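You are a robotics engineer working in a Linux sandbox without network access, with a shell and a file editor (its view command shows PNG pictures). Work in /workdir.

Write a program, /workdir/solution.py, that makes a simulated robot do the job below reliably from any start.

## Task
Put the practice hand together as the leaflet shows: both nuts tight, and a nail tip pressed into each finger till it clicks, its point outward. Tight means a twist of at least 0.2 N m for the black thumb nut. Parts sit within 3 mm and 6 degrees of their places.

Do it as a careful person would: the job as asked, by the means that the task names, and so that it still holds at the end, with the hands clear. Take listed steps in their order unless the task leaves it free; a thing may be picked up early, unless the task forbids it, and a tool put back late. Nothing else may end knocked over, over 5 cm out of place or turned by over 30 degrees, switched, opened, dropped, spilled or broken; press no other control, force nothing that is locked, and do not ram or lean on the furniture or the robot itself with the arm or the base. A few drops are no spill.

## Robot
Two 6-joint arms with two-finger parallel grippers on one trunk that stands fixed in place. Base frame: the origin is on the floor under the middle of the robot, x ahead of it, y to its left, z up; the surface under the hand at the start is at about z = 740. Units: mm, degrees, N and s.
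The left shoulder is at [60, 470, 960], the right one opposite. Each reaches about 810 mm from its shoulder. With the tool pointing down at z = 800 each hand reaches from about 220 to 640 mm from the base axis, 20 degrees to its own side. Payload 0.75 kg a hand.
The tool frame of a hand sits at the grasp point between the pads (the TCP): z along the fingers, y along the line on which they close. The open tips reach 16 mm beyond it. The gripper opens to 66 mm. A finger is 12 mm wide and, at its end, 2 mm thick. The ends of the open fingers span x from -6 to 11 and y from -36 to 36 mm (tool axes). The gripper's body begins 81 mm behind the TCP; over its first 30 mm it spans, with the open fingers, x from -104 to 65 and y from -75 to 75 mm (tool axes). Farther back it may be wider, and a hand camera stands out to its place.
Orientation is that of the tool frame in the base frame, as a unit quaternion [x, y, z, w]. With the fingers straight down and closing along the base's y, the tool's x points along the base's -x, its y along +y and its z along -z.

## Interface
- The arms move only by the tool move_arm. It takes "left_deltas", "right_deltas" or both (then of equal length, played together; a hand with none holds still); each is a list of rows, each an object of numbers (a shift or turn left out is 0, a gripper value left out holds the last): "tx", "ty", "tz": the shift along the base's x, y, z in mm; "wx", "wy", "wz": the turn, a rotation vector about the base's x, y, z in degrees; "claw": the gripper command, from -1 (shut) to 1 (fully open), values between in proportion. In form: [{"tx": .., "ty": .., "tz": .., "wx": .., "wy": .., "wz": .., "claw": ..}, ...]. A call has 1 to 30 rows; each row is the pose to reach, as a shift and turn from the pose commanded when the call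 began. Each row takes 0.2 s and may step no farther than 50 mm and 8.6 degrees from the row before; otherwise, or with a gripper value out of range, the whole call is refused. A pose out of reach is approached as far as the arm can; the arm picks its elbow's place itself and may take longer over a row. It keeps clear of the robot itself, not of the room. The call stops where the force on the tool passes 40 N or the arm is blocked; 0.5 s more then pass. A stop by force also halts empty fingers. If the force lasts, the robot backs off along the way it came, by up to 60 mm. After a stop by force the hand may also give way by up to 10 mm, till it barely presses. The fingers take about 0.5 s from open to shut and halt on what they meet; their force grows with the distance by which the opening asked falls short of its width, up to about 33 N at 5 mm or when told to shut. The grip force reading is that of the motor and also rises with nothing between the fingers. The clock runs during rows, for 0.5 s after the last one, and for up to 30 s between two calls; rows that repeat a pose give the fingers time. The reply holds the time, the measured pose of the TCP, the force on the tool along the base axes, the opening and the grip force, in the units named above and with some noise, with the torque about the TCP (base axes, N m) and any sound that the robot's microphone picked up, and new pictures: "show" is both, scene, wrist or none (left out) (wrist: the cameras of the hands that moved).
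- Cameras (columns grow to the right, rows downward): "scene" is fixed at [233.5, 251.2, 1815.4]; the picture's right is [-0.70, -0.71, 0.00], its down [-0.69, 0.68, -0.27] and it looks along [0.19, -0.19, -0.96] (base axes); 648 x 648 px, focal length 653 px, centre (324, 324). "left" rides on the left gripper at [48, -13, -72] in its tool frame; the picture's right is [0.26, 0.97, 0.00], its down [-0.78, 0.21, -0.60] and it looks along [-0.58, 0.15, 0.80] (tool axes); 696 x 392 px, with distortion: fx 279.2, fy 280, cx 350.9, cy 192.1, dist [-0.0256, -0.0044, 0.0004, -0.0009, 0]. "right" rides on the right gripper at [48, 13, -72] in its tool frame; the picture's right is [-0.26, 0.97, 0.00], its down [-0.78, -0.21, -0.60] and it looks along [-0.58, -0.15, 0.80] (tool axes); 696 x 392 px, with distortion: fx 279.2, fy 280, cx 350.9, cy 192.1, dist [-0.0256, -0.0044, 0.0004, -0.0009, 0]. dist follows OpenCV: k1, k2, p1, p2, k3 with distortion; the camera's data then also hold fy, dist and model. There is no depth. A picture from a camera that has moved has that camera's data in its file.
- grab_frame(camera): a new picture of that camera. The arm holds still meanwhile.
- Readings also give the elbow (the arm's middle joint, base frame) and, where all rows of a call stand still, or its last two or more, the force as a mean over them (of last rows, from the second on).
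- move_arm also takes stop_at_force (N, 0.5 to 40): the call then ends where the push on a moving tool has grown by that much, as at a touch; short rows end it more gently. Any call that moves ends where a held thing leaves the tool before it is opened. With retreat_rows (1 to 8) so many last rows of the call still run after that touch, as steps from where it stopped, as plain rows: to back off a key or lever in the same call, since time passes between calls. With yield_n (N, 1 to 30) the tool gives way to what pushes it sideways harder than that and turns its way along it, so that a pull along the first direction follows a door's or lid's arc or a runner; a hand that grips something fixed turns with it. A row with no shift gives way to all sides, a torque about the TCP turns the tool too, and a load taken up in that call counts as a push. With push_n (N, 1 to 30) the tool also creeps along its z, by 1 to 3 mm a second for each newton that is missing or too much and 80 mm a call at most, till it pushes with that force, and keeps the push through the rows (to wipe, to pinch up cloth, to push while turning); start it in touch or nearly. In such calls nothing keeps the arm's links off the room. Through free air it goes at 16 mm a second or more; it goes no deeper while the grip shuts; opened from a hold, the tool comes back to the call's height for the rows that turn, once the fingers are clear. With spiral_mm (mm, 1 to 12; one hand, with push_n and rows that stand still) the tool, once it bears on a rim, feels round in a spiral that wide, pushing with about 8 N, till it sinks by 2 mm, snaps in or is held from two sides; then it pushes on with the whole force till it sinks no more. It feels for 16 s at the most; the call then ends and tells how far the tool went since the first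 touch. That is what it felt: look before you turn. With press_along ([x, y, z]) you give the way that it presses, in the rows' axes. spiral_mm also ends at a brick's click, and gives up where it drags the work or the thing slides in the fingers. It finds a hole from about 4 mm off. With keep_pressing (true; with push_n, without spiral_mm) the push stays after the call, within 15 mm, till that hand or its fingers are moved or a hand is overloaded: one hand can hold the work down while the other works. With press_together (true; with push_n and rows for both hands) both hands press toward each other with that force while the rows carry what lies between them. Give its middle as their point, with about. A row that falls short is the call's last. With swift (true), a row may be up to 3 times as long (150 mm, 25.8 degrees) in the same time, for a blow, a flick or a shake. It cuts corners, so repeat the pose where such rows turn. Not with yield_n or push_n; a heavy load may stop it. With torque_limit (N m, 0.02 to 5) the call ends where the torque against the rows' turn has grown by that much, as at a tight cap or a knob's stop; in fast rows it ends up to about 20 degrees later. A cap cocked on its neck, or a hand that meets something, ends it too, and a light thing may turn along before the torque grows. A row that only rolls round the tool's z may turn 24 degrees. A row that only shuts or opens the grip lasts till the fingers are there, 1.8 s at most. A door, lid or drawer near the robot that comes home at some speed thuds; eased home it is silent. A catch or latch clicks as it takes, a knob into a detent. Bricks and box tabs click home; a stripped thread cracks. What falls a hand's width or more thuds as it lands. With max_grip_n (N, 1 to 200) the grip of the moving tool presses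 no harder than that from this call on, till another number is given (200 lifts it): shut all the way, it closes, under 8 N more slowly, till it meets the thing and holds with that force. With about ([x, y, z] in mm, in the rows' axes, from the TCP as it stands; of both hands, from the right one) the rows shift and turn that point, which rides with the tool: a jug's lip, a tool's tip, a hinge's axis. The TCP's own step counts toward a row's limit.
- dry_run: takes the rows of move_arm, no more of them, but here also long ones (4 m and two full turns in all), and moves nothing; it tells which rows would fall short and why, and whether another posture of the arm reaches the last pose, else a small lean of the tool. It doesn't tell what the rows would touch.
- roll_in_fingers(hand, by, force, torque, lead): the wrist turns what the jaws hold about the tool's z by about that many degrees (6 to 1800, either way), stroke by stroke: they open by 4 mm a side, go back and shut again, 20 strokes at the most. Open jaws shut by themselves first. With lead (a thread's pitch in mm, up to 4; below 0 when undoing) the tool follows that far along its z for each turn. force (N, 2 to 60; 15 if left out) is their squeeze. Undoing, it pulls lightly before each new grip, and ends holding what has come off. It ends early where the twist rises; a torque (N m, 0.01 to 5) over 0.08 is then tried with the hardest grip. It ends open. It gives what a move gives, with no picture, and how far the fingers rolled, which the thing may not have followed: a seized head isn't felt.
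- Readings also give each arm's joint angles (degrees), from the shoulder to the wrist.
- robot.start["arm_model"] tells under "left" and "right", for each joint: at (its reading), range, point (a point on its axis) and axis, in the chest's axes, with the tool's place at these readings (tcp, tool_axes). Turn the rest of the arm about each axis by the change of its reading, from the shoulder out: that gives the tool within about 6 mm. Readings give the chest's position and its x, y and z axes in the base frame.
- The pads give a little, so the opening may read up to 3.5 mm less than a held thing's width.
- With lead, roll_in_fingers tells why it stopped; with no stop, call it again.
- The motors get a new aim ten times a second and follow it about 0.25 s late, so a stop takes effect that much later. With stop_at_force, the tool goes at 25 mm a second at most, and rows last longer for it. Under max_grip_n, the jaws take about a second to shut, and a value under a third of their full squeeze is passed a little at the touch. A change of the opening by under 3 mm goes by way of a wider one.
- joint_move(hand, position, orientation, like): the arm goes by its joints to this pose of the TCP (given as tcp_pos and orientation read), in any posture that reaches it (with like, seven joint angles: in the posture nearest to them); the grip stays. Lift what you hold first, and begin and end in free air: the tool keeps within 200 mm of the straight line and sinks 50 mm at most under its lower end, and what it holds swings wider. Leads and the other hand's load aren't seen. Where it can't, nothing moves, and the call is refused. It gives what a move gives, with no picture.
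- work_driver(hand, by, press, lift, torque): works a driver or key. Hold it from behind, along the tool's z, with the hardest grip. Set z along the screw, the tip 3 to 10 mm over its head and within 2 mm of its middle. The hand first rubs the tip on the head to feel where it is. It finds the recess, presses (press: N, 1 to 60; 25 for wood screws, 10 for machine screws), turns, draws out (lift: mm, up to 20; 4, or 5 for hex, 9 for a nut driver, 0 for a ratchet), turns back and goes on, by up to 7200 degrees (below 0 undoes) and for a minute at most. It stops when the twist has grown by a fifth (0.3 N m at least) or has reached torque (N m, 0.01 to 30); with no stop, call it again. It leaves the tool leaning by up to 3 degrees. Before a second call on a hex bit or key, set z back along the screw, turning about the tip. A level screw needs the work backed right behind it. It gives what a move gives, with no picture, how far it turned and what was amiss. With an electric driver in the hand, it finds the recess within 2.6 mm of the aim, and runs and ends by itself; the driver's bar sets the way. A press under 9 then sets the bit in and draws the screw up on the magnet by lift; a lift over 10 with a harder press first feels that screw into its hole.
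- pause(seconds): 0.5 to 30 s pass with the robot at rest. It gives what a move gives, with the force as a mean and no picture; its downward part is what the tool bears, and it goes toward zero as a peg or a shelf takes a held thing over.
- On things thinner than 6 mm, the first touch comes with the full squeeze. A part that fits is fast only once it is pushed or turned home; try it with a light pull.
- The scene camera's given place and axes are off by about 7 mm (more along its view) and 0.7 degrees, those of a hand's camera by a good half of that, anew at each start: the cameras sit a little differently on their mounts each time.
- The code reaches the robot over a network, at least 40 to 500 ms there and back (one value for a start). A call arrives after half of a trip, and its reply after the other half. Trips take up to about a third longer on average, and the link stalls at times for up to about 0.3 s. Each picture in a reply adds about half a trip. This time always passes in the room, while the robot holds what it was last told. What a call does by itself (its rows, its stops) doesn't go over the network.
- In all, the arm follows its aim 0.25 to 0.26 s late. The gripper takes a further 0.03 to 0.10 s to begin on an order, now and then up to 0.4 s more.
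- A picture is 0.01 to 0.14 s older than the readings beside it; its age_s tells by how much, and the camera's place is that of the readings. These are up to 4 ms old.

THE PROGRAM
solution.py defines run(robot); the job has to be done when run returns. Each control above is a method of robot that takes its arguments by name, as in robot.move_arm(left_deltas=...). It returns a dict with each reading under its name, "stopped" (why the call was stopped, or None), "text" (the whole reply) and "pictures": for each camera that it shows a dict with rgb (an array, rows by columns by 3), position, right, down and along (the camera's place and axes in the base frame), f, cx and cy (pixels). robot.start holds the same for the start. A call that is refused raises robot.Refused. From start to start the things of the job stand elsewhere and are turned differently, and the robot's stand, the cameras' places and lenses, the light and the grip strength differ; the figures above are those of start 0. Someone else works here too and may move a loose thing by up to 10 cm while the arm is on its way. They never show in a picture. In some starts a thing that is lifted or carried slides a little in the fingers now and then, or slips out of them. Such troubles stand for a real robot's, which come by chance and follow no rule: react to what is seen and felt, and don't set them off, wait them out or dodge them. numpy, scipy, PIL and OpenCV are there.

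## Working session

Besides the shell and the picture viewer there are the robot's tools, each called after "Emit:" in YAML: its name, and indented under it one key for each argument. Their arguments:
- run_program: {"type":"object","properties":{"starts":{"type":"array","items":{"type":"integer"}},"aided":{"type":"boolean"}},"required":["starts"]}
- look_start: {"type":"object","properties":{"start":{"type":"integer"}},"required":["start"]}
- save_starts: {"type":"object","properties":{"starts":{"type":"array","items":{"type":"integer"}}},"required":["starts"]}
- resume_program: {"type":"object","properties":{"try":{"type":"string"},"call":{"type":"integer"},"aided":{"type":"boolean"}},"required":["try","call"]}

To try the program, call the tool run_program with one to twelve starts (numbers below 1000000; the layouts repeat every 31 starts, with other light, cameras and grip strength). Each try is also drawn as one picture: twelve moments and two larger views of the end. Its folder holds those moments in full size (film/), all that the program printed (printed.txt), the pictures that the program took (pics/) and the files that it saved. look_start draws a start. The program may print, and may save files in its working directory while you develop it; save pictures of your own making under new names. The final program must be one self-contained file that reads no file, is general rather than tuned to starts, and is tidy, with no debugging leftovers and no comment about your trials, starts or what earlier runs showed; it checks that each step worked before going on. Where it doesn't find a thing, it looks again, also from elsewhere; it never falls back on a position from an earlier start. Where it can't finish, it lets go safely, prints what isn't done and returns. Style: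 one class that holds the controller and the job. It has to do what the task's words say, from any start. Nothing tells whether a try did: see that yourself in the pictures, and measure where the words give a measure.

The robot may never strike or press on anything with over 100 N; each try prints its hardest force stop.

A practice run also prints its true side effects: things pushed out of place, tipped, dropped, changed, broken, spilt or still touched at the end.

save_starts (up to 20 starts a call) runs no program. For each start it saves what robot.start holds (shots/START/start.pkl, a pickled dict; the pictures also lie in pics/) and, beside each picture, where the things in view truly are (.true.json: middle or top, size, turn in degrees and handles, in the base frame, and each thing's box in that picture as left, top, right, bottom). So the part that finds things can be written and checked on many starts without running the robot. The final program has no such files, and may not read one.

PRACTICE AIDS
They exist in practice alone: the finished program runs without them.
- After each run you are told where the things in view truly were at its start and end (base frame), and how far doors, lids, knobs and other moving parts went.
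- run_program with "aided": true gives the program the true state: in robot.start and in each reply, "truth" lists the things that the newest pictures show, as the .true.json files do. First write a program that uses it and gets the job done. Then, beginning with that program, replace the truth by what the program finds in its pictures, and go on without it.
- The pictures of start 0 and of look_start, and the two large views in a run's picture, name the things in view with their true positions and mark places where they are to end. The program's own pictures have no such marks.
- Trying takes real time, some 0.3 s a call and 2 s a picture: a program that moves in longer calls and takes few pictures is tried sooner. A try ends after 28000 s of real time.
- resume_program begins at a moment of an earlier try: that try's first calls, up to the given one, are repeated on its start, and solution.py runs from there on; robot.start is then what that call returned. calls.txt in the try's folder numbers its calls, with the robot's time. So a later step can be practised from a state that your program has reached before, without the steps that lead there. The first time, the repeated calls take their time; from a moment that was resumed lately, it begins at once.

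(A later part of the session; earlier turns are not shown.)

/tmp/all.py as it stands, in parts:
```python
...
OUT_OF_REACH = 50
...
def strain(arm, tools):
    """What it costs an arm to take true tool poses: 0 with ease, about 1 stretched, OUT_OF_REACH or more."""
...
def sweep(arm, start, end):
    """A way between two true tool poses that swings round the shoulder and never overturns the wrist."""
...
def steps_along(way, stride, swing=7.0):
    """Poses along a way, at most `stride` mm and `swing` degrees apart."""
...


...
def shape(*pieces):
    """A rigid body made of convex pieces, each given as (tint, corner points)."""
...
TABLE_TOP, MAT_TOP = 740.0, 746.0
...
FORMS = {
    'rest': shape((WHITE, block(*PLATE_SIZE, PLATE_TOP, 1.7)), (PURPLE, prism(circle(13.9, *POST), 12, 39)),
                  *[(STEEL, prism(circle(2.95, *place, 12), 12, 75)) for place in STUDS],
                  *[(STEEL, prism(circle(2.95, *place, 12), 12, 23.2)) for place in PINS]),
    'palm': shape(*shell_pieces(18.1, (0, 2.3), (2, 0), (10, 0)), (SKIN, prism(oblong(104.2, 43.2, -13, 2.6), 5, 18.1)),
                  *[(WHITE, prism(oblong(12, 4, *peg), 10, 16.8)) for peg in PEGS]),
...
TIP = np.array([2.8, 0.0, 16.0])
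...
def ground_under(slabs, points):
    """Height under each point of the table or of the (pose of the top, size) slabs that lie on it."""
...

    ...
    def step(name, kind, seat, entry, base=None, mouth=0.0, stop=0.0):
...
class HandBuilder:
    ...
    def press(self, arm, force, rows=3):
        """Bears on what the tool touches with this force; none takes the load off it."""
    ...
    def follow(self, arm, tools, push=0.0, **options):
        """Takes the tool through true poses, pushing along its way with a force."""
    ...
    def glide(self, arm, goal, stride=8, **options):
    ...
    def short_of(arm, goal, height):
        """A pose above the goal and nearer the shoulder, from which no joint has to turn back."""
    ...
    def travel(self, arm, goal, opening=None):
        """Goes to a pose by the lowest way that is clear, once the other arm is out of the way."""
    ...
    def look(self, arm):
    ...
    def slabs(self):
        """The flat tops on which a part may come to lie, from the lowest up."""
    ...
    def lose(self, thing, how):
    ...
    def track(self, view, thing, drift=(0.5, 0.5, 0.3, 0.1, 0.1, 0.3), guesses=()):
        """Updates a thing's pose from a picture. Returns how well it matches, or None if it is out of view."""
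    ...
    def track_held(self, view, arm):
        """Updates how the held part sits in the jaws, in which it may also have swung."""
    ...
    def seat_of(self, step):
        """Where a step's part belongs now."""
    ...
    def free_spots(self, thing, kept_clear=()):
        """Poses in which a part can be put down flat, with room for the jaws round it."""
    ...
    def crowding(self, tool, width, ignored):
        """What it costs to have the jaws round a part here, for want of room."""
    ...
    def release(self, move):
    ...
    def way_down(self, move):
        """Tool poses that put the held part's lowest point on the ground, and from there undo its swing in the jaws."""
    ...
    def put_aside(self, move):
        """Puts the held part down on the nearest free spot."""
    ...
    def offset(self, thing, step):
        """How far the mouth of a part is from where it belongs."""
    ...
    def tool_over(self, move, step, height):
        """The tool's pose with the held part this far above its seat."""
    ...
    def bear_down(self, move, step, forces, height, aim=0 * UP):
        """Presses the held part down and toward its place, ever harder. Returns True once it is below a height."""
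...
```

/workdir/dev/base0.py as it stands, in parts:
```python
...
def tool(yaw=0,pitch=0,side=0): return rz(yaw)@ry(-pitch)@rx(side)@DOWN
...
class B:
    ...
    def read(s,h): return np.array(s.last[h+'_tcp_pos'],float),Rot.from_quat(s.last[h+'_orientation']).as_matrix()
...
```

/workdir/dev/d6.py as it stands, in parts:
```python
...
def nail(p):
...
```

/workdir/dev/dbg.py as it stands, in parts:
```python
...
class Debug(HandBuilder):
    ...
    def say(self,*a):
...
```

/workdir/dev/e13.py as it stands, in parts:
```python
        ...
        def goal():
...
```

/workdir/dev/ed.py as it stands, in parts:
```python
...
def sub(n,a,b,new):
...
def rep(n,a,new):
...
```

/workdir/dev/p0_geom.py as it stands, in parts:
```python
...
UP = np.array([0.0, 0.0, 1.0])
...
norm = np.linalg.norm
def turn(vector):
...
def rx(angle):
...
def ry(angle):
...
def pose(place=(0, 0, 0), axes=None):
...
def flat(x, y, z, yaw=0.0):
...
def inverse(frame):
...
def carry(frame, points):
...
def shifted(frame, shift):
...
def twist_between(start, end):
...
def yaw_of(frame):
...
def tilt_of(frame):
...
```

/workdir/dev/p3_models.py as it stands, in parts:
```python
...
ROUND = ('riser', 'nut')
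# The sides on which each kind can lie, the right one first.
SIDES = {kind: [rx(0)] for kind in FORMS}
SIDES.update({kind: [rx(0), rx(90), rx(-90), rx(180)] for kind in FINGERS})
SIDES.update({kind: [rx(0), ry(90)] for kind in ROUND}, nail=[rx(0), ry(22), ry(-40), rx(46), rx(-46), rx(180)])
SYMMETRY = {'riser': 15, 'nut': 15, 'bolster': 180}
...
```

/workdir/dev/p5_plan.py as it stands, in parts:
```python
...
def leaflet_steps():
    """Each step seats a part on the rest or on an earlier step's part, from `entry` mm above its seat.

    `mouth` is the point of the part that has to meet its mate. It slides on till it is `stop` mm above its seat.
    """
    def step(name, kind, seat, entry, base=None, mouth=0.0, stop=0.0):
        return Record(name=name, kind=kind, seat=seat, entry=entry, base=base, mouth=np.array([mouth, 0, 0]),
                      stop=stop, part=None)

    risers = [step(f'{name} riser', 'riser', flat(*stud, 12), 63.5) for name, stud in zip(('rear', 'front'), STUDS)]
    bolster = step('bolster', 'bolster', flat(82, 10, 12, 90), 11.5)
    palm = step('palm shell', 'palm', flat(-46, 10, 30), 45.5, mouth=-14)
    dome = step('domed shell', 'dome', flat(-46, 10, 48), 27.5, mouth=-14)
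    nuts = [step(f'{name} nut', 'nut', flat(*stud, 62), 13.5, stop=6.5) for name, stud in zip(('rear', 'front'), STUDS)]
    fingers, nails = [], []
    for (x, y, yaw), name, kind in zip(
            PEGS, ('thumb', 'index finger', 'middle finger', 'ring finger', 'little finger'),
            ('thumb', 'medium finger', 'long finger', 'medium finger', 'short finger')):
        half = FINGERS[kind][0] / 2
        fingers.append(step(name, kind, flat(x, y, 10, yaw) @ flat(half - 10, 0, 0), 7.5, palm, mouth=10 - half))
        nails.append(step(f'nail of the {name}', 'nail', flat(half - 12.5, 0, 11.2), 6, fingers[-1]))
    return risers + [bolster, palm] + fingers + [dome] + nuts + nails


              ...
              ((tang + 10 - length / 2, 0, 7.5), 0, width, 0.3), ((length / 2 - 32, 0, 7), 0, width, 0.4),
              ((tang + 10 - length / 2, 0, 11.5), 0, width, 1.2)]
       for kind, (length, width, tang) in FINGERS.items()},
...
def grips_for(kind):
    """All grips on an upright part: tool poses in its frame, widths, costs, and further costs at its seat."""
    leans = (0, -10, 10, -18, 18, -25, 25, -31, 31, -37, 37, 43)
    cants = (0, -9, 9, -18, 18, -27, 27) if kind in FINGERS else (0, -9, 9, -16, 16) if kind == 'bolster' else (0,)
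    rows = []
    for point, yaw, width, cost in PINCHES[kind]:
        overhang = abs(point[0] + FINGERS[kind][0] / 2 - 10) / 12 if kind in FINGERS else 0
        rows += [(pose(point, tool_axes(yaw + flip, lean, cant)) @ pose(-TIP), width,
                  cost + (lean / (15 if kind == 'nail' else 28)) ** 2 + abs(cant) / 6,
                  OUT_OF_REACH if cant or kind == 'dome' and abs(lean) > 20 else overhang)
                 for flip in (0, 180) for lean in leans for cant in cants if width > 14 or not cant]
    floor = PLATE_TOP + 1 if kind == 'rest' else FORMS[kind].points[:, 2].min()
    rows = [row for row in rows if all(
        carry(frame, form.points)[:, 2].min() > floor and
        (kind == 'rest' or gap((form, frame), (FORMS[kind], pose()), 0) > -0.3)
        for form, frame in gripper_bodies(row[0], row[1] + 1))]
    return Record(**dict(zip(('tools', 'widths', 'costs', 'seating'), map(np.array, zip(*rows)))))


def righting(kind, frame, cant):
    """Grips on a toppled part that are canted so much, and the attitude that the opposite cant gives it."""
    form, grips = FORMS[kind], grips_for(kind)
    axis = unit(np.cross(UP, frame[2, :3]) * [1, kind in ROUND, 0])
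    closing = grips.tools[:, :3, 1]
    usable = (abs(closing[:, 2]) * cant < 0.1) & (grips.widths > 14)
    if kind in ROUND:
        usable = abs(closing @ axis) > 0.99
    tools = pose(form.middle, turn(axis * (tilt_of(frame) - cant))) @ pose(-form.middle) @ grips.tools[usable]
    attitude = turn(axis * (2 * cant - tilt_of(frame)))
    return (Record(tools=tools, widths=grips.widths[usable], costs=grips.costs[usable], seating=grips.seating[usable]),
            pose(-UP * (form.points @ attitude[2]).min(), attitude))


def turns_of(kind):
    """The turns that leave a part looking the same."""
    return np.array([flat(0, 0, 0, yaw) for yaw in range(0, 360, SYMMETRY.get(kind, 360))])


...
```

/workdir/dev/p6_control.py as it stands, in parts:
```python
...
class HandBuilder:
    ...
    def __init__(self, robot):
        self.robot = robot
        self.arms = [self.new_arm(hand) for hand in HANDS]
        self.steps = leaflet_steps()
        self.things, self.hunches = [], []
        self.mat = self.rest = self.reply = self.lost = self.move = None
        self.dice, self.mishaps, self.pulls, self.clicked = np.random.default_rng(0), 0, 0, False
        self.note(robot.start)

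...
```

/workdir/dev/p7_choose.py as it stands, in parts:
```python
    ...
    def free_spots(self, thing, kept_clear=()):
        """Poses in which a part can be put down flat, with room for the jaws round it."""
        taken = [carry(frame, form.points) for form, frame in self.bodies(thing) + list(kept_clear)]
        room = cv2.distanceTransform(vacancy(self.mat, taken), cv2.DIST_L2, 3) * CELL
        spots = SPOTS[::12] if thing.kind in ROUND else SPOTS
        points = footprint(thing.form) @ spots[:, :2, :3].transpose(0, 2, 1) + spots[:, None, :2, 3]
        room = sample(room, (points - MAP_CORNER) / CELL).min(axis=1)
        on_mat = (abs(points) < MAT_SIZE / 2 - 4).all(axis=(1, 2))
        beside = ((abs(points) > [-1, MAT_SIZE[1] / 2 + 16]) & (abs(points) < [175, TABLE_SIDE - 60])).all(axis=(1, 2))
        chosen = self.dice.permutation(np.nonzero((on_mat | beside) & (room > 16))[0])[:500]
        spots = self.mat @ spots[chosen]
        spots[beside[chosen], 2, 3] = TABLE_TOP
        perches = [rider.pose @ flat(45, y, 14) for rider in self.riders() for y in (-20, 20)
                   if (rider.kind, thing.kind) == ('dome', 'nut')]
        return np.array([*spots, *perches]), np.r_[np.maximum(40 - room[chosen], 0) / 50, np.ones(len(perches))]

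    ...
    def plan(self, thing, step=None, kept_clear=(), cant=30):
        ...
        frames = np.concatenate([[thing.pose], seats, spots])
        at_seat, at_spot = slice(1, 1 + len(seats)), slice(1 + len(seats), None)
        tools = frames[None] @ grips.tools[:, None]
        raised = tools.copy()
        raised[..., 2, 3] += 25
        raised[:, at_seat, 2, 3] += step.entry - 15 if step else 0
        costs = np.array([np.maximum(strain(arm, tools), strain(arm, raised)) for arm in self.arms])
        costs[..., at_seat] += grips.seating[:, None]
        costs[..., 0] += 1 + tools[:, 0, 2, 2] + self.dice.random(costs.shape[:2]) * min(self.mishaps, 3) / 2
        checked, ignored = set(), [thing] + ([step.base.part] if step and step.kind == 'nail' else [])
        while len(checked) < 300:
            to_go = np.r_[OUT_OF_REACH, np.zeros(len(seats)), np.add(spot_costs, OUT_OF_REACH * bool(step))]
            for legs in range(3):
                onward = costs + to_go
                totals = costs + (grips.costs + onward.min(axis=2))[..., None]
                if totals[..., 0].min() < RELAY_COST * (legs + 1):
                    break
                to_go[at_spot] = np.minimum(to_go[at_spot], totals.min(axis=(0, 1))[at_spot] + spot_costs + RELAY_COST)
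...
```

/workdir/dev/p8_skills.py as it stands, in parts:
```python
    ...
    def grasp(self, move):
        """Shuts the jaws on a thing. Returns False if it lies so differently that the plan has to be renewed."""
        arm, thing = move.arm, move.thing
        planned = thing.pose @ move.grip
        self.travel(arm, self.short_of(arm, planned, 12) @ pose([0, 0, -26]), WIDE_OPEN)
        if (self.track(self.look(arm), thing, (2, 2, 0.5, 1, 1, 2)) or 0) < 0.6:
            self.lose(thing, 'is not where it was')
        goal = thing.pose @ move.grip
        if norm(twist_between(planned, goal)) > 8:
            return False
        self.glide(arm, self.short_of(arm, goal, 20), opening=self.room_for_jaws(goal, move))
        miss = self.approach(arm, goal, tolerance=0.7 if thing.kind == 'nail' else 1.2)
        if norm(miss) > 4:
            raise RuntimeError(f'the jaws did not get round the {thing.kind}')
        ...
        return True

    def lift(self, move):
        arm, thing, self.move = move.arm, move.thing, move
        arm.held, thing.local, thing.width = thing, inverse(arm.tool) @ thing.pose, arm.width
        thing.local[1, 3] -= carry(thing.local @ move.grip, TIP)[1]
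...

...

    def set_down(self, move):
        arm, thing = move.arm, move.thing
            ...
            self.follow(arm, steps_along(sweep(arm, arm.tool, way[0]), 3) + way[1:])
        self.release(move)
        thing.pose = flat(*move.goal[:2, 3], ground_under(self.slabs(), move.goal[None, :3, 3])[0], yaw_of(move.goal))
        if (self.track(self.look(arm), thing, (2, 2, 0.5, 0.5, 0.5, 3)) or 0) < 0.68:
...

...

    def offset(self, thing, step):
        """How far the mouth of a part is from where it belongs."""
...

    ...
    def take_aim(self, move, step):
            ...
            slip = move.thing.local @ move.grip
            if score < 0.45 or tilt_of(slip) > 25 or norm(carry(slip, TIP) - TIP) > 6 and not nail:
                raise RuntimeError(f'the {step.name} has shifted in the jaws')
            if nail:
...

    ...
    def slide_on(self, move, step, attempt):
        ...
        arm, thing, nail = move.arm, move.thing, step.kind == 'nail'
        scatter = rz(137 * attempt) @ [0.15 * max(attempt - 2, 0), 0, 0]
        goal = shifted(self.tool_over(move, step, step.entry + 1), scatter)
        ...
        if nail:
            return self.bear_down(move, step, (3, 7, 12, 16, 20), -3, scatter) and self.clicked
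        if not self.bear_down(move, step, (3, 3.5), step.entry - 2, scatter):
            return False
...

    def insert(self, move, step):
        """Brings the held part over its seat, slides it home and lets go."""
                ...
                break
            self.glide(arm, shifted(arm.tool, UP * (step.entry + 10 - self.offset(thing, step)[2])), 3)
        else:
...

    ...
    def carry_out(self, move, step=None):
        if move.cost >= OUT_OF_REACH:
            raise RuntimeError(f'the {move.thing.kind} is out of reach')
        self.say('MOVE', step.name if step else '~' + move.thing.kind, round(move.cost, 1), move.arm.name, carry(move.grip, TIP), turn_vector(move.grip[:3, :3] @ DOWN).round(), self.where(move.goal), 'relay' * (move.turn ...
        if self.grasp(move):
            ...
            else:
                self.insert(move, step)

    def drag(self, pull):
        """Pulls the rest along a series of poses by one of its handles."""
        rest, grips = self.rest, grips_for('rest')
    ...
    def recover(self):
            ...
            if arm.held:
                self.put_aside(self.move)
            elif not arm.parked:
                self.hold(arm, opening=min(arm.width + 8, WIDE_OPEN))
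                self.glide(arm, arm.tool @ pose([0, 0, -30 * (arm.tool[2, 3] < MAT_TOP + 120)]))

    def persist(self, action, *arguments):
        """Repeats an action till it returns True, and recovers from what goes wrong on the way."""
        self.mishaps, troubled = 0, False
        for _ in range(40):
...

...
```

View /workdir/v/a.png

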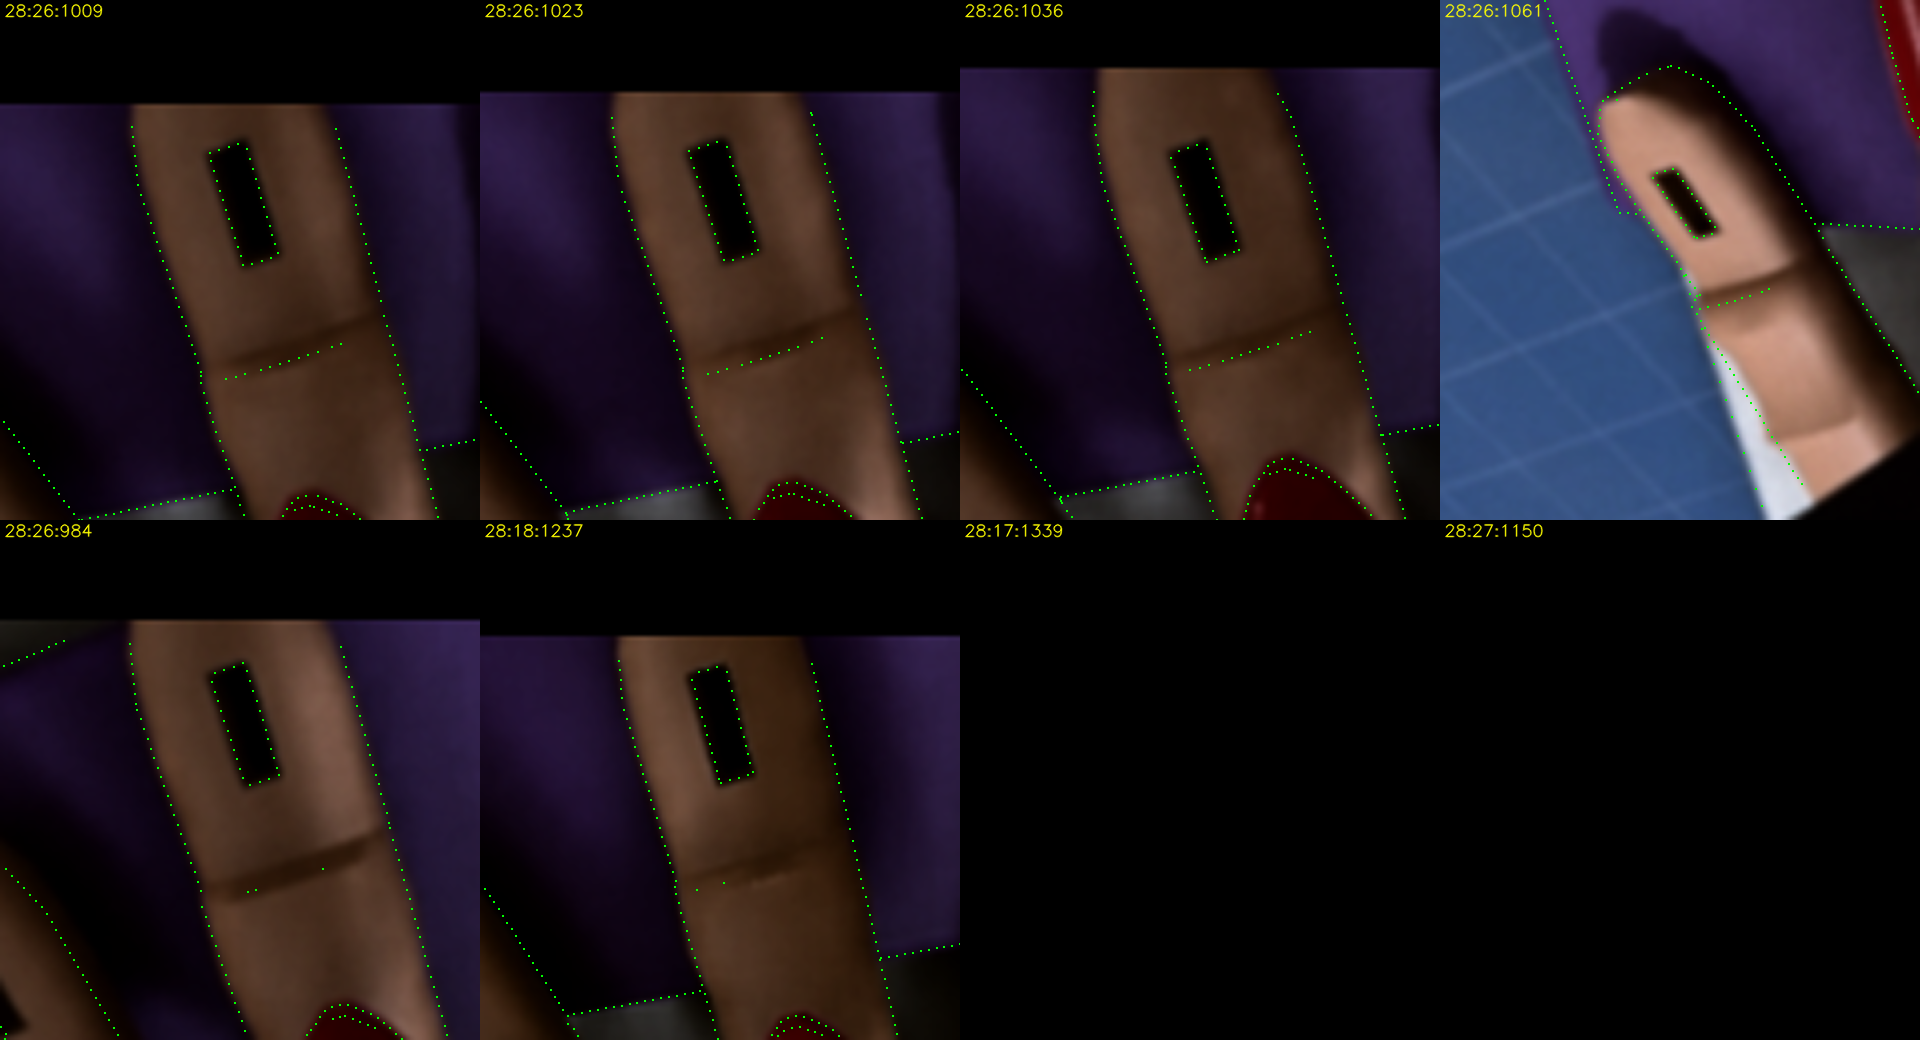

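```bash
cd /workdir/dev; cat t33.py; cat t19.py; ls ../runs | tail -30 | tr '\n' ' '
```

```text
# nail tries in the finger's frame
from t19 import *
import re
np.set_printoptions(precision=1,suppress=True,linewidth=200)
rows=[]
for n in sys.argv[1:]:
  for d in sorted(glob.glob(f'/workdir/runs/{int(n):03d}_start*/trace.txt')):
    st=re.search(r'start(\d+)',d).group(1); r=None; on=False; cur=None
    for l in open(d):
        m=re.match(r'\[(\d+) (\d+)\] (.*)',l)
        if not m: continue
        t=m.group(3).strip(); V=[np.array(x.replace(',',' ').split(),float) for x in re.findall(r'\[([^]]*)\]',t)]
        if t.startswith('MOVE'): on='nail' in t; cur=None; k=0
        if not on: continue
        if t.startswith('enter'):
            r=r or Run(n,st); b=load(r,int(m.group(1))); step=next(s for s in b.steps if not s.part); S=b.seat_of(step); k+=1
            cur=dict(id=f'{n}:{st}:{m.group(1)} {step.name[12:15]}{k}',e=V[0]@S[:3,:3],a=turn_vector((inverse(S)@b.move.thing.pose)[:3,:3]),z=[],f=[],ok=0,R=S[:3,:3],k=k); rows.append(cur)
        if t.startswith('press') and cur:
            cur['z'].append(V[1][2]); cur['f'].append(V[2][2]); cur.setdefault('p',V[1]@cur['R'])
        if 'snap' in t and cur: cur['ok']=1
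for c in sorted(rows,key=lambda c:(c['ok'],c['e'][1])):
    if c['k']<3: print(c['ok'],c['id'],c['e'],c['a'].round().astype(int),c['p'][:2],np.array(c['z']))
# offline re-identify: t19.py RUN START STATE_CALL view calls...
from R import *
import io,time
exec(open('/workdir/dev/dbg.py').read().split('class Pk(')[1].join(['class Pk(','']).split('class Debug')[0])
def load(r,n):
    b=object.__new__(Quiet); b.__dict__.update(Upk(io.BytesIO(r.log[n-r.first-1]['blob'])).load()); b.__dict__.setdefault('lost',None); return b
if __name__=='__main__':
    a=list(map(int,sys.argv[1:])); r=Run(a[0],a[1]); b=load(r,a[2]); vs=[r.view(i) for i in r.idx if a[2]<=i+r.first<a[3]]
    print(len(vs),[k for k in FORMS if b.lacking(k)]); t=time.time(); b.identify(vs); print(round(time.time()-t,1),np.round(b.hunches[:3]))
    mont([draw2(v,b.bodies()) for v in vs[:4]],'/workdir/v/a.png',2,1)
024_start16 024_start19 024_start2 024_start7 025_start2 026_start10 026_start11 026_start12 026_start13 026_start14 026_start3 026_start32 026_start38 026_start4 026_start46 026_start6 026_start9 027_start32 028_start17 028_start18 028_start20 028_start21 028_start22 028_start24 028_start25 028_start26 028_start27 028_start28 028_start30 028_start34 
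```

```bash
cd /workdir/dev; python3 - <<'EOF'
s=open('t33.py').read()
s=s.replace("cur.setdefault('p',V[1]@cur['R'])","cur.setdefault('p',[]).append((V[1]@cur['R'])[:2])")
s=s[:s.index('for c in sorted')]+'''for c in sorted([c for c in rows if len(c.get('p',[]))>2],key=lambda c:(c['ok'],c['p'][1][0])):
    if c['k']<4 and abs(c['a'][1])<5: print(c['ok'],c['id'].ljust(16),c['e'][:2],*c['p'][:3],c['p'][-1],np.array(c['z']))
'''
open('t33.py','w').write(s)
EOF
python3 t33.py 25 26 28 2>&1 | tr -s ' ' | cut -c1-150 | tail -70
```

```text
0 28:27:1416 rin1 [-0.4 0.3] [ 0.4 -0.1] [ 0.4 -0.2] [ 0.3 -0.2] [ 0.3 -0.2] [4. 3.9 3.6 3.4 3.4]
0 28:27:1448 rin3 [-0. 0.] [ 0.4 -0.7] [ 0.4 -0.7] [ 0.5 -0.8] [ 0.7 -0.5] [3.8 3.4 3.3 3.1 3.1]
0 26:10:670 ind1 [-0.6 0.5] [0.3 0.1] [0.6 0.2] [0.5 0.4] [0.7 0.5] [4.5 3.2 3.3 3.2 3.1 2.9 2.9]
0 28:27:917 mid1 [-1. 0.4] [ 1.4 -0.7] [ 0.6 -0.4] [ 1.3 -0.6] [ 1.1 -0.4] [ 4.9 3.4 1.2 0.9 -0.4]
0 28:27:1432 rin2 [0.1 0.6] [ 1.1 -0.9] [ 0.8 -0.5] [ 0.5 -0.4] [ 0.4 -0.5] [3.5 3. 2.7 2.6 2.5]
0 26:10:773 rin1 [-1.3 0.6] [ 2.2 -0.4] [ 0.8 -0.3] [-0.2 0.4] [ 0.5 -0. ] [4.1 2.9 3. 2.8 2.6 2.5 2.3]
0 28:27:1156 rin1 [-0.8 0.2] [ 1.1 -0.9] [0.9 0. ] [0.5 0.1] [0.5 0.1] [ 0. -0.5 -0.6 -0.6 -0.7]
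0 28:26:1015 rin1 [ 0.4 -0.1] [ 0.7 -0.2] [ 0.9 -0.2] [ 0.7 -0. ] [ 0.7 -0.2] [5.5 4.5 4.2 4.1 4. ]
0 28:26:1028 rin2 [-0.7 0.6] [0.5 0.4] [0.9 0.2] [ 0.7 -0.1] [ 0.9 -0.4] [4.8 4.5 4.1 4.1 4. ]
0 28:27:979 mid1 [-0.6 0.7] [-0.4 0.6] [1. 0.2] [0.2 0.3] [1.4 0.6] [6. 4.1 2.7 1.1 0.2]
0 28:27:1175 rin2 [-1.2 0.8] [ 2.8 -2.6] [ 1.7 -1.3] [ 0.7 -0.2] [ 0.4 -0.2] [ 1.5 0.1 -0.1 -0.1 -0.2]
0 28:27:1207 rin3 [-1.5 1.2] [ 2.7 -2.3] [ 2.1 -1.3] [ 1.3 -0.7] [-0. -0.2] [1.6 0.4 0.4 0.2 0.1]
1 26:46:870 thu1 [-1.1 -1.1] [0.6 1.8] [-0.3 1.1] [0. 1.] [0.4 1.1] [ 4.7 3.9 2.4 -0.6]
1 28:18:1267 lit1 [-0.2 0.3] [-0. 0.6] [-0.2 0.5] [ 0.8 -0.3] [ 0.8 -0.3] [ 4.1 3.5 -0.7]
1 28:26:1067 lit1 [-0.7 0.3] [-0.4 0.6] [-0.2 0.3] [0.1 0.1] [ 0.6 -0.2] [ 5.2 4. 2.9 -0.3]
1 26:10:644 thu1 [-0.2 -0.6] [-0.2 -0.5] [-0.2 -0.5] [0.5 0.6] [0.5 0.6] [4.1 3.3 0.8]
1 28:18:1164 thu1 [-1.4 -1.8] [0.3 1.9] [-0.1 1.2] [0.3 0.9] [0.7 0.9] [4.7 3.8 2.9 0. ]
1 26:6:738 ind1 [-0.3 0.3] [-0. 0.5] [-0. 0.4] [-0.1 0.3] [0.1 0.3] [4.9 4.4 3. 0.8]
1 26:6:765 mid1 [-0.2 0.7] [-0.3 0.9] [0.1 0.5] [0.2 0.5] [0.3 0.5] [6.1 4.9 3.4 0.9]
1 28:26:941 thu1 [-1.6 -0.5] [0.5 0.9] [0.1 0.9] [-0. 0.7] [0.3 1.2] [ 5. 4.2 2.7 -0.7]
1 28:18:1212 mid1 [-0.9 0.3] [-0.3 -0.1] [ 0.3 -0.1] [ 0.6 -0.3] [ 0.4 -0.1] [ 5.8 4.3 2.1 -1. ]
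1 28:26:990 mid1 [-1.6 0.1] [ 0.5 -0.1] [ 0.3 -0.2] [ 0.4 -0. ] [ 0.7 -0.1] [5.2 4.3 2.9 1.1]
1 28:27:1017 mid1 [-0.1 0. ] [0.1 0.3] [0.3 0. ] [0.6 0.1] [ 0.7 -0.2] [ 5.6 4.4 2.7 -0.8]
1 26:46:986 lit1 [-0.4 0.8] [0.2 0.1] [0.3 0. ] [0.4 0.2] [ 0.7 -0.1] [ 5.3 4.4 2.6 -0.3]
1 26:6:713 thu1 [-1.5 -0.6] [0.6 0.4] [0.3 0.3] [0.6 0.2] [0.9 0.8] [4. 3.6 2.8 0.2]
1 28:17:1370 lit1 [-0.4 0.9] [ 0. -0.2] [ 0.4 -0.8] [ 0.6 -2.1] [ 0.6 -2.1] [ 3.4 2.4 -0.6]
1 28:17:1345 rin1 [-0.9 0.7] [ 1.2 -1.2] [ 0.4 -0.5] [ 0.7 -1. ] [ 0.8 -1.1] [5.4 4.4 3.2 0.5]
1 28:26:1042 rin3 [-1.5 0.7] [ 0.3 -0.1] [ 0.4 -0.3] [ 0.2 -0.3] [ 0.3 -0.2] [ 4.5 3.9 2.4 -1.1]
1 26:6:793 rin1 [-0.9 0.2] [ 0.7 -0.9] [ 0.4 -0.7] [ 0.5 -0.7] [ 0.2 -0.7] [ 4.8 4.3 2. -0.8]
1 28:17:1298 ind1 [-1. -0.1] [ 0. -0.2] [ 0.4 -0.4] [ 0.6 -0.4] [ 0.5 -0.3] [ 4.7 3.3 1.9 -0.8]
1 26:46:921 mid1 [-0.5 0.4] [-0.4 0.2] [ 0.4 -0.1] [ 1.2 -0.1] [ 0.8 -0. ] [5.7 4.1 2.3 1.1]
1 28:27:868 thu1 [-1.1 -0.4] [1.5 0.5] [0.5 0.3] [1.3 0.8] [1.4 0.8] [5.8 5. 4. 2.4 0.2]
1 28:18:1243 rin1 [-0.4 0.4] [0.6 0. ] [ 0.6 -0.1] [ 1.2 -0. ] [0.6 0.2] [ 4.9 4.7 3.1 -0.2]
1 28:17:1275 thu1 [-0.1 -0.4] [0.9 0.1] [ 0.7 -0.1] [0.8 0.2] [1. 0.2] [5.1 3.7 2.6 0.5]
1 26:6:820 lit1 [-0.2 1.4] [ 0.8 -0.4] [ 0.7 -0.5] [ 1. -1.3] [ 1. -1.3] [5.1 3.7 0.5]
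1 26:46:896 ind1 [-1.2 0.6] [0.2 0.3] [0.7 0.4] [1.8 0.1] [0.2 0.2] [5.9 4.9 2.4 1.4]
1 26:46:959 rin2 [-0.8 0.5] [ 0.7 -0.3] [ 0.8 -0.3] [ 0.3 -0.2] [ 0.2 -0.2] [ 4.7 4.5 2.6 -0.2]
1 26:10:747 mid1 [-1.1 0.2] [0.6 0.1] [0.8 0.1] [0.1 0.3] [0.3 0.2] [ 4.3 3.8 1.8 -1.9]
1 26:10:708 ind1 [-0.4 -0.2] [ 0.7 -0. ] [ 0.8 -0.3] [ 0.3 -0.3] [-0.4 -0.4] [ 2.9 2.4 1.8 -0.1 -2.2]
1 28:27:892 ind1 [-0.2 0.1] [0.4 0.4] [0.9 0.2] [0.6 0.1] [ 1. -0.2] [5.8 4.8 3.1 0.9]
1 28:26:966 ind1 [-1.1 -0.2] [0.7 0.1] [1. 0.] [ 0.3 -0.1] [ 0.7 -0.3] [ 4.9 4.2 2.3 -0.3]
1 28:17:1322 mid1 [-1.1 0.3] [ 0.7 -0.1] [ 1.1 -0.2] [1. 0.1] [ 1.4 -0.5] [ 5.6 4.6 3. -0.1]
1 28:18:1189 ind1 [-1.1 -0.2] [ 0.8 -0.6] [ 1.3 -0.4] [-0.6 -0.2] [-0. -0.4] [ 4.8 3.7 1.8 -1.4]
```

```bash
cd /workdir/dev; cat ed.py; python3 - <<'EOF'
from ed import *
# nails
rep(5,"flat(half - 12.5, 0, 11.2), 6, fingers[-1])","flat(half - 12, 0, 11.2), 6, fingers[-1])")
rep(5,"((tang + 10 - length / 2, 0, 11.5), 0, width, 1.2)]","((tang + 10 - length / 2, 0, 9.5), 0, width, 1.5)]")
rep(5,"""                  cost + (lean / (15 if kind == 'nail' else 28)) ** 2 + abs(cant) / 6,
""","""                  cost + (lean / (15 if nail else 23 if lean > 0 else 28)) ** 2 + abs(cant) / 6 + 2 * (nail and not flip),
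""")
rep(5,"    rows = []\n    for point, yaw","    rows, nail = [], kind == 'nail'\n    for point, yaw")
rep(5,'''def turns_of(kind):''','''def resting(kind):
    """The pose in which a part lies on level ground, the right way up."""
    return grounded(FORMS[kind], NOSE_DOWN if kind == 'nail' else rx(0))


def grounded(form, attitude):
    return pose(-UP * (form.points @ attitude[2]).min(), attitude)


def turns_of(kind):''')
rep(5,"""    attitude = turn(axis * (2 * cant - tilt_of(frame)))
""","")
rep(5,"pose(-UP * (form.points @ attitude[2]).min(), attitude))\n","grounded(form, turn(axis * (2 * cant - tilt_of(frame)))))\n")
rep(3,"nail=[rx(0), ry(22), ry(-40)","nail=[rx(0), NOSE_DOWN, ry(-40)")
rep(3,"# The sides on which each kind","NOSE_DOWN = ry(21)\n# The sides on which each kind")
rep(7,"""        spots[beside[chosen], 2, 3] = TABLE_TOP
""","""        spots[beside[chosen], 2, 3] = TABLE_TOP
        spots = spots @ resting(thing.kind)
""")
rep(7,"""        costs[..., 0] += 1 + tools[:, 0, 2, 2] + self.dice.random(costs.shape[:2]) * min(self.mishaps, 3) / 2
""","""        costs[..., 0] += 1 + tools[:, 0, 2, 2] + self.dice.random(costs.shape[:2]) * min(self.mishaps, 3) / 6
        for failed in self.failures:
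            if failed.thing.kind == thing.kind:
                unlike = norm((grips.tools - failed.grip) @ pose(TIP, 15 * rx(0)), axis=(1, 2))
                costs[..., 0] += 0.8 * np.exp(-(unlike / 8) ** 2)
""")
rep(6,"self.things, self.hunches = [], []","self.things, self.hunches, self.failures = [], [], []")
rep(8,"arm, thing, self.move = move.arm, move.thing, move\n","arm, thing = move.arm, move.thing\n")
sub(8,"    def set_down(self, move):","    def offset(self",'''    def touch_down(self, move):
        arm = move.arm
        self.travel(arm, self.short_of(arm, self.way_down(move)[0], 15 + 40 * (move.thing.kind == 'dome')))
        self.track_held(self.look(arm), arm)
        way = self.way_down(move)
        with suppress(RuntimeError):
            self.follow(arm, steps_along(sweep(arm, arm.tool, way[0]), 3) + way[1:])

    def set_down(self, move):
        thing, ground = move.thing, ground_under(self.slabs(), move.goal[None, :3, 3])[0]
        self.touch_down(move)
        self.release(move)
        thing.pose = flat(*move.goal[:2, 3], ground, yaw_of(move.goal)) @ resting(thing.kind)
        if (self.track(self.look(move.arm), thing, (2, 2, 0.5, 0.5, 0.5, 3)) or 0) < 0.68:
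            self.lose(thing, 'does not lie as it was put down')

    def nearest_spot(self, move):
        """The free spot on which the held part is most easily put down."""
        spots, costs = self.free_spots(move.thing)
        costs += strain(move.arm, spots @ move.grip) + norm((spots - move.thing.pose)[:, :3, 3], axis=1) / 200
        costs += norm((spots - move.thing.pose)[:, :3, 0], axis=1) / 10
        return spots[min(np.argsort(costs)[:15], key=lambda index: costs[index] + self.crowding(
            spots[index] @ move.grip, move.width, move.ignored))]

    def level(self, move):
        """Undoes a nail's swing in the jaws by pressing its point and its peg on the mat."""
        move.goal = self.nearest_spot(move)
        self.touch_down(move)
        for force in (4, 7, 9):
            self.press(move.arm, -force * UP)
            self.say('  level', force, twist_between(move.goal @ move.grip, move.arm.tool), move.arm.width)  #D
        move.thing.local = inverse(move.grip)
        self.glide(move.arm, shifted(move.arm.tool, UP * 20), 4)

''')
rep(8,"""                self.put_aside(self.move)
""","""                self.move.goal = self.nearest_spot(self.move)
                self.set_down(self.move)
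""")
rep(8,"""            if score < 0.45 or tilt_of(slip) > 25 or norm(carry(slip, TIP) - TIP) > 6 and not nail:
""","""            bearable = 25 if strain(arm, self.tool_over(move, step, step.entry)) < OUT_OF_REACH else 8
            if score < 0.45 or tilt_of(slip) > bearable or norm(carry(slip, TIP) - TIP) > 6:
""")
rep(8,"[0.15 * max(attempt - 2, 0), 0, 0]","[0.42 * np.sqrt(attempt if nail else max(attempt - 2, 0)), 0, 0]")
rep(8,"""            return self.bear_down(move, step, (3, 7, 12, 16, 20), -3, scatter) and self.clicked
""","""            self.press(arm, -3 * UP - 1.4 * (self.offset(thing, step) - scatter) * [1, 1, 0])
            self.say('  press', 3, scatter, '->', self.offset(thing, step), arm.force, arm.width)  #D
            self.bear_down(move, step, (7, 12, 16, 20), -4, scatter)
            self.bear_down(move, step, (24,) * int(self.offset(thing, step)[2] < 2), -4, scatter)
            return self.clicked
""")
sub(8,"            self.glide(arm, shifted(arm.tool, UP * (step.entry + 10","        self.release(move)\n        if not step.part",'''            reached = self.offset(thing, step)[2]
            self.glide(arm, shifted(arm.tool, UP * (step.entry + 10 - reached)), 3)
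            if step.kind == 'nail' and (reached < 2 or attempt % 5 == 4):
                self.level(move)
        else:
            raise RuntimeError(f'the {step.name} does not go on')
        self.say('  seated', self.offset(thing, step))  #D
        if step.kind == 'nail':
            step.part, thing.step = thing, step
            self.straighten(move, step)
''')
rep(8,"    def insert(self, move, step):",'''    def straighten(self, move, step):
        """Swings a finger that has been pushed askew on its peg back by its nail."""
        place = self.seat_of(step.base) @ step.seat
        for force in (0.5, 1, 1.5, 2, 2.5, 3, 4):
            aside = (inverse(place) @ move.thing.pose)[1, 3]
            self.say('  askew', round(aside, 1))  #D
            if abs(aside) < (3 if force < 1 else 1.5):
                break
            self.press(move.arm, -force * np.sign(aside) * place[:3, 1])

    def insert(self, move, step):''')
rep(8,"""            raise RuntimeError(f'the {move.thing.kind} is out of reach')
""","""            self.lose(move.thing, 'is out of reach')
        self.move = move
""")
rep(8,"""                self.insert(move, step)

""","""                self.insert(move, step)
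        self.move = None

""")
rep(8,"self.mishaps, troubled = 0, False","self.mishaps, self.failures, troubled = 0, [], False")
rep(8,"""                self.glide(arm, arm.tool @ pose([0, 0, -30 * (arm.tool[2, 3] < MAT_TOP + 120)]))
""","""                self.glide(arm, arm.tool @ pose([0, 0, -30 * (arm.tool[2, 3] < MAT_TOP + 120)]))
        self.failures += filter(None, [self.move])
        self.move = None
""")
EOF
grep -n "def pose" -A6 p0_geom.py; cat t18.py | head -60
```

```text
def path(n):
    import glob; return glob.glob(f'/workdir/dev/p{n}_*.py')[0]
def sub(n,a,b,new):
    p=path(n); s=open(p).read(); i=s.index(a); j=s.index(b,i+1) if b else len(s); open(p,'w').write(s[:i]+new+s[j:])
def rep(n,a,new):
    p=path(n); s=open(p).read(); assert a in s,a; open(p,'w').write(s.replace(a,new))
53:def pose(place=(0, 0, 0), axes=None):
54-    result = np.eye(4)
55-    result[:3, 3] = place
56-    if axes is not None:
57-        result[:3, :3] = axes
58-    return result
59-
from t17 import *
rng=np.random.default_rng(1)
for s in map(int,sys.argv[1:]) if sys.argv[1:] else range(31):
    b=world(s); out=[]; b.say=lambda *a:0; t=time.time(); r0=b.rest.pose
    if s==15:
        f=[t for t in b.things if t.kind=='long finger'][0]; f.pose=f.pose@pose(f.form.middle+[0,0,0],rx(90))@pose(-f.form.middle)
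    for k in range(16):
        d=b.plan_drag(2+k/4)
        if not d: break
        if d.in_the_way:
            m=b.plan(d.in_the_way[0],None,[(b.rest.form,p) for p in d.swept]); out.append(f'~{m.thing.kind[:3]}{m.cost:.0f}')
            if m.cost>=50: break
            m.thing.pose=m.goal
        else:
            b.rest.pose=twisted(d.way[-1],rng.normal(size=6)*[3,3,0,0,0,.3*len(d.way)]); out.append(f"P{len(d.way)-1}")
    out.append(f'={b.awkwardness(b.rest.pose):.1f} {time.time()-t:.0f}s')
    for step in b.steps:
      for k in range(5):
        c=[th for th in b.things if th.kind==step.kind and not th.step]
        if not c: out.append('?'+step.kind); step.part=Record(pose=b.seat_of(step)); break
        m=min((b.plan(th,step) for th in c),key=lambda m:m.cost)
        if m.cost>=50: pickle.dump((b.things,b.steps,step),open('/tmp/w.pkl','wb')); out.append(step.name.upper()+'!!'); m.goal=b.seat_of(step); m.turn=1
        elif m.cost>3.5 or m.turn is None: out.append(f"{step.name[:3]+step.kind[-3:]}{m.cost:.0f}"+'>'*(m.turn is None))
        m.thing.pose=flat(*m.goal[:2,3],746 if abs(m.goal[1,3])<400 else 740,yaw_of(m.goal)) if m.turn is None else m.goal
        if m.turn is not None: m.thing.step=step; step.part=m.thing; break
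    print(s,b.where(inverse(b.mat)@b.rest.pose)[[0,1,3]].round(),' '.join(out),f'{time.time()-t:.0f}s',flush=True)
```

```bash
cd /workdir/dev; grep -n "mishaps" t17.py R.py V.py | head; sed -i "s/b.__dict__.setdefault('lost',None)/b.__dict__.setdefault('lost',None); b.__dict__.setdefault('failures',[])/" t19.py; (timeout 560 python3 t32.py 28 > /tmp/t32.out 2>&1 &); sed -i 's/b\.mishaps *= *0/b.mishaps=0; b.failures=[]/' t17.py; timeout 560 python3 t18.py 2>&1 | cut -c1-190; tail -20 /tmp/t32.out | cut -c1-200
```

```text
t17.py:6:    b=object.__new__(Quiet); b.mat=shifted(matpose(s),6*UP); b.steps=leaflet_steps(); b.things=[]; b.dice=np.random.default_rng(0); b.mishaps=0
R.py:35:        b.mat=st['mat']; b.things=[]; b.steps=leaflet_steps(); b.rest=None; b.lost=None; b.hunches=[]; b.dice=np.random.default_rng(0); b.mishaps=0; b.arms=[s.arm(h,st) for h in HANDS]
0 [ -80.   24. -108.] ~ris0 ~pal0 P10 P2 P10 =1.2 9s ringer4> 20s
1 [ -91.   21. -120.] P3 P8 P5 P1 P1 P1 =3.7 12s ringer5> 21s
2 [-70.  20. -92.] ~pal0 P10 P6 ~thu0 P5 P8 =1.7 14s thuumb4> 25s
3 [ -73.   35. -106.] ~pal0 P10 P7 ~nut0 P9 =3.3 11s thuumb5> indger4> ringer7> reanut4> 24s
4 [-64.  10. -88.] ~pal0 P6 ~ris0 ~ris0 P10 P4 P8 =3.8 12s litger7> litger4 24s
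5 [-75.  17. -66.] ~ris0 ~pal0 P8 P10 P2 =1.7 10s bolter12> bolter7> 19s
6 [ -65.   13. -102.] ~ris0 ~pal0 P9 ~med0 P6 P9 =1.3 12s 21s
7 [-88.  17. -89.] P7 P10 P6 P3 =1.4 8s litger9> 18s
8 [-97.  -5. -84.] P10 P4 P9 =4.6 5s litger4 11s
9 [-43.   7. -96.] ~pal0 P10 P7 P2 P7 =1.8 5s litger7> 11s
10 [ -45.   37. -106.] ~pal0 P5 P9 P4 P9 =3.1 5s 11s
11 [-77.  10. -95.] ~pal0 ~nut0 P10 ~sho0 P6 P3 P10 =1.0 8s 13s
12 [ -81.   65. -114.] ~ris0 ~pal0 P6 P10 P6 =3.7 6s 12s
13 [ -89.   24. -102.] ~pal0 ~med0 P10 P5 P10 =1.2 7s 12s
14 [ -78.   69. -123.] P4 ~pal0 P10 ~nut0 P5 =2.5 6s thuumb5 13s
15 [ -97.   40. -109.] ~ris0 ~med0 ~sho0 P10 P1 P6 ~pal0 P2 P2 =3.7 12s midger1> 19s
16 [-104.   32.  -54.] P6 P8 P4 =3.4 4s froser4 bolter12> thuumb7> litger10> NAIL OF THE LITTLE FINGER!! 13s
17 [ -93.   18. -103.] ~ris0 ~pal0 P10 P3 P10 =2.0 8s 16s
18 [ -94.   63. -111.] ~ris0 ~pal0 P10 P10 P9 =3.0 10s midger7> domome6> 17s
19 [-86.  16. -96.] ~nut0 P10 P4 P4 ~pal1 P3 P2 P1 ~ris0 P2 =9.4 12s thuumb7> ringer5 litger8 reanut6> reanut6 FRONT NUT!! naiail5 21s
20 [ -80.   28. -103.] ~ris0 ~pal0 P10 P5 P10 =1.3 6s thuumb6> midger4> 12s
21 [ -61.   79. -122.] ~ris0 ~pal0 P4 P10 =2.1 5s 11s
22 [-92.  25. -91.] ~pal0 P10 P10 P7 =2.6 6s ringer5> 13s
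23 [-35.   2. -87.] =3.3 1s ringer7> litger4 7s
24 [-30.  18. -99.] ~pal0 P10 P9 P7 =2.8 4s ringer4 litger4 reanut4 10s
25 [-81.  21. -98.] ~ris0 ~pal0 P10 P5 P9 =1.6 6s 11s
26 [ -96.   26. -124.] ~ris0 ~ris0 P10 P1 ~bol0 P6 =4.2 8s ringer5> 16s
27 [ -98.   24. -106.] ~pal0 P10 P5 P1 P8 P1 =3.1 6s 12s
28 [ -96.   54. -106.] ~pal1 ~nut0 P10 P10 P1 P8 =2.7 6s thuumb5> 12s
29 [ -90.   26. -101.] ~pal0 ~nut0 P10 ~ris0 P10 P3 P6 P1 P1 ~ris0 P1 =8.5 12s thuumb4 ringer13> ringer4 litger8> litger5 domome6> reanut6> reanut7> REAR NUT!! FRONT NUT!! naiail4 27s
30 [ -50.   26. -113.] ~pal0 P9 P8 P5 =3.3 5s ringer5> litger4> reanut4> 13s
28:17 bol78 ris95/15 ris93 nut88 nut87 
28:18 nut93 ris92 ris91 nut85?[ 339. -375.] 
28:20 ris90 ris85 nut83 nut82 
28:21 ris94 nut91 nut90 ris88 
28:22 bol79/3?[425. 390.] nut97 nut92 ris90 ris88 
28:24 nut95/40 ris93/22 ris89 nut87 
28:25 nut98 nut97 ris82 ris80 
28:26 nut94 ris88 ris86 nut82 
28:27 nut99 ris94 ris94 nut93 
28:28 ris98 nut95 ris93 nut88 
28:30 pal80 nut97 nut95 ris94 ris89/23 
28:34 ris96/21 nut95 ris93 nut88 
```

```bash
cd /workdir/dev; cat t24.py; cat t17.py | head -20; python3 t18.py 19 | cut -c1-200; python3 t24.py 19 2>&1 | tail -30 | cut -c1-200
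```

```text
from t19 import *
import collections
r=Run(sys.argv[1],sys.argv[2]); b=load(r,int(sys.argv[3])); step=[s for s in b.steps if not s.part][0]
for t in b.things:
    if t.kind==step.kind and not t.step:
        print(step.name,b.where(inverse(b.mat)@t.pose),t.pose[2,:3].round(2),[round(norm((t.pose[:3,3]-a.shoulder)[:2])) for a in b.arms])
        g=righting(t.kind,t.pose,0)[0] if tilt_of(t.pose)>55 else grips_for(t.kind)
        T=t.pose@g.tools; st=np.min([strain(a,T) for a in b.arms],axis=0)
        print(len(T),(st<50).sum(),np.sort([b.clearance(x,w+5,None,[t]) for x,w in zip(T[st<50],g.widths[st<50])])[::-1][:12].round(1))
        print(b.plan(t,step).cost)
from R import *
from c5 import truth,matpose
import time
KIND={'hand rest':'rest','round riser':'riser','finger bolster':'bolster','palm shell':'palm','practice thumb':'thumb','medium practice finger':'medium finger','long practice finger':'long finger','short practice finger':'short finger','domed hand shell':'dome','black thumb nut':'nut','red nail tip':'nail'}
def world(s):
    b=object.__new__(Quiet); b.mat=shifted(matpose(s),6*UP); b.steps=leaflet_steps(); b.things=[]; b.dice=np.random.default_rng(0); b.mishaps=0; b.failures=[]
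    b.arms=[Record(name=h,shoulder=np.array([60,470*SIDE[h],960.]),errors=np.zeros(22),held=None) for h in HANDS]
    for t in truth(s):
        k=KIND.get(t['name'])
        if not k or k=='nail': continue
        f=FORMS[k]; P=flat(*t['centre'],t['yaw']-(0 if k=='bolster' else 90))@pose(-f.middle)
        b.things.append(Record(kind=k,form=f,pose=P,step=None))
    for h in HOLDER_PLACES: b.things.append(Record(kind='nail',form=FORMS['nail'],pose=b.mat@h,step=None))
    b.rest=[t for t in b.things if t.kind=='rest'][0]
    return b
if __name__=='__main__':
  for s in map(int,sys.argv[1:]) if sys.argv[1:] else range(31):
    b=world(s); out=[]; b.say=lambda *a: out.append(' '.join(' '.join(str(x).split()) for x in a[1:6])+' '+''.join(k[0] for k in a[7]))
    t=time.time(); r0=b.rest.pose
    for k in range(4):
19 [-108.   16. -110.] ~nut0 P10 P3 P4 ~ris0 P2 P2 =10.9 11s palalm4> thuumb8> reanut5 18s
Traceback (most recent call last):
  File "/workdir/dev/t24.py", line 3, in <module>
    r=Run(sys.argv[1],sys.argv[2]); b=load(r,int(sys.argv[3])); step=[s for s in b.steps if not s.part][0]
                      ~~~~~~~~^^^
IndexError: list index out of range
```

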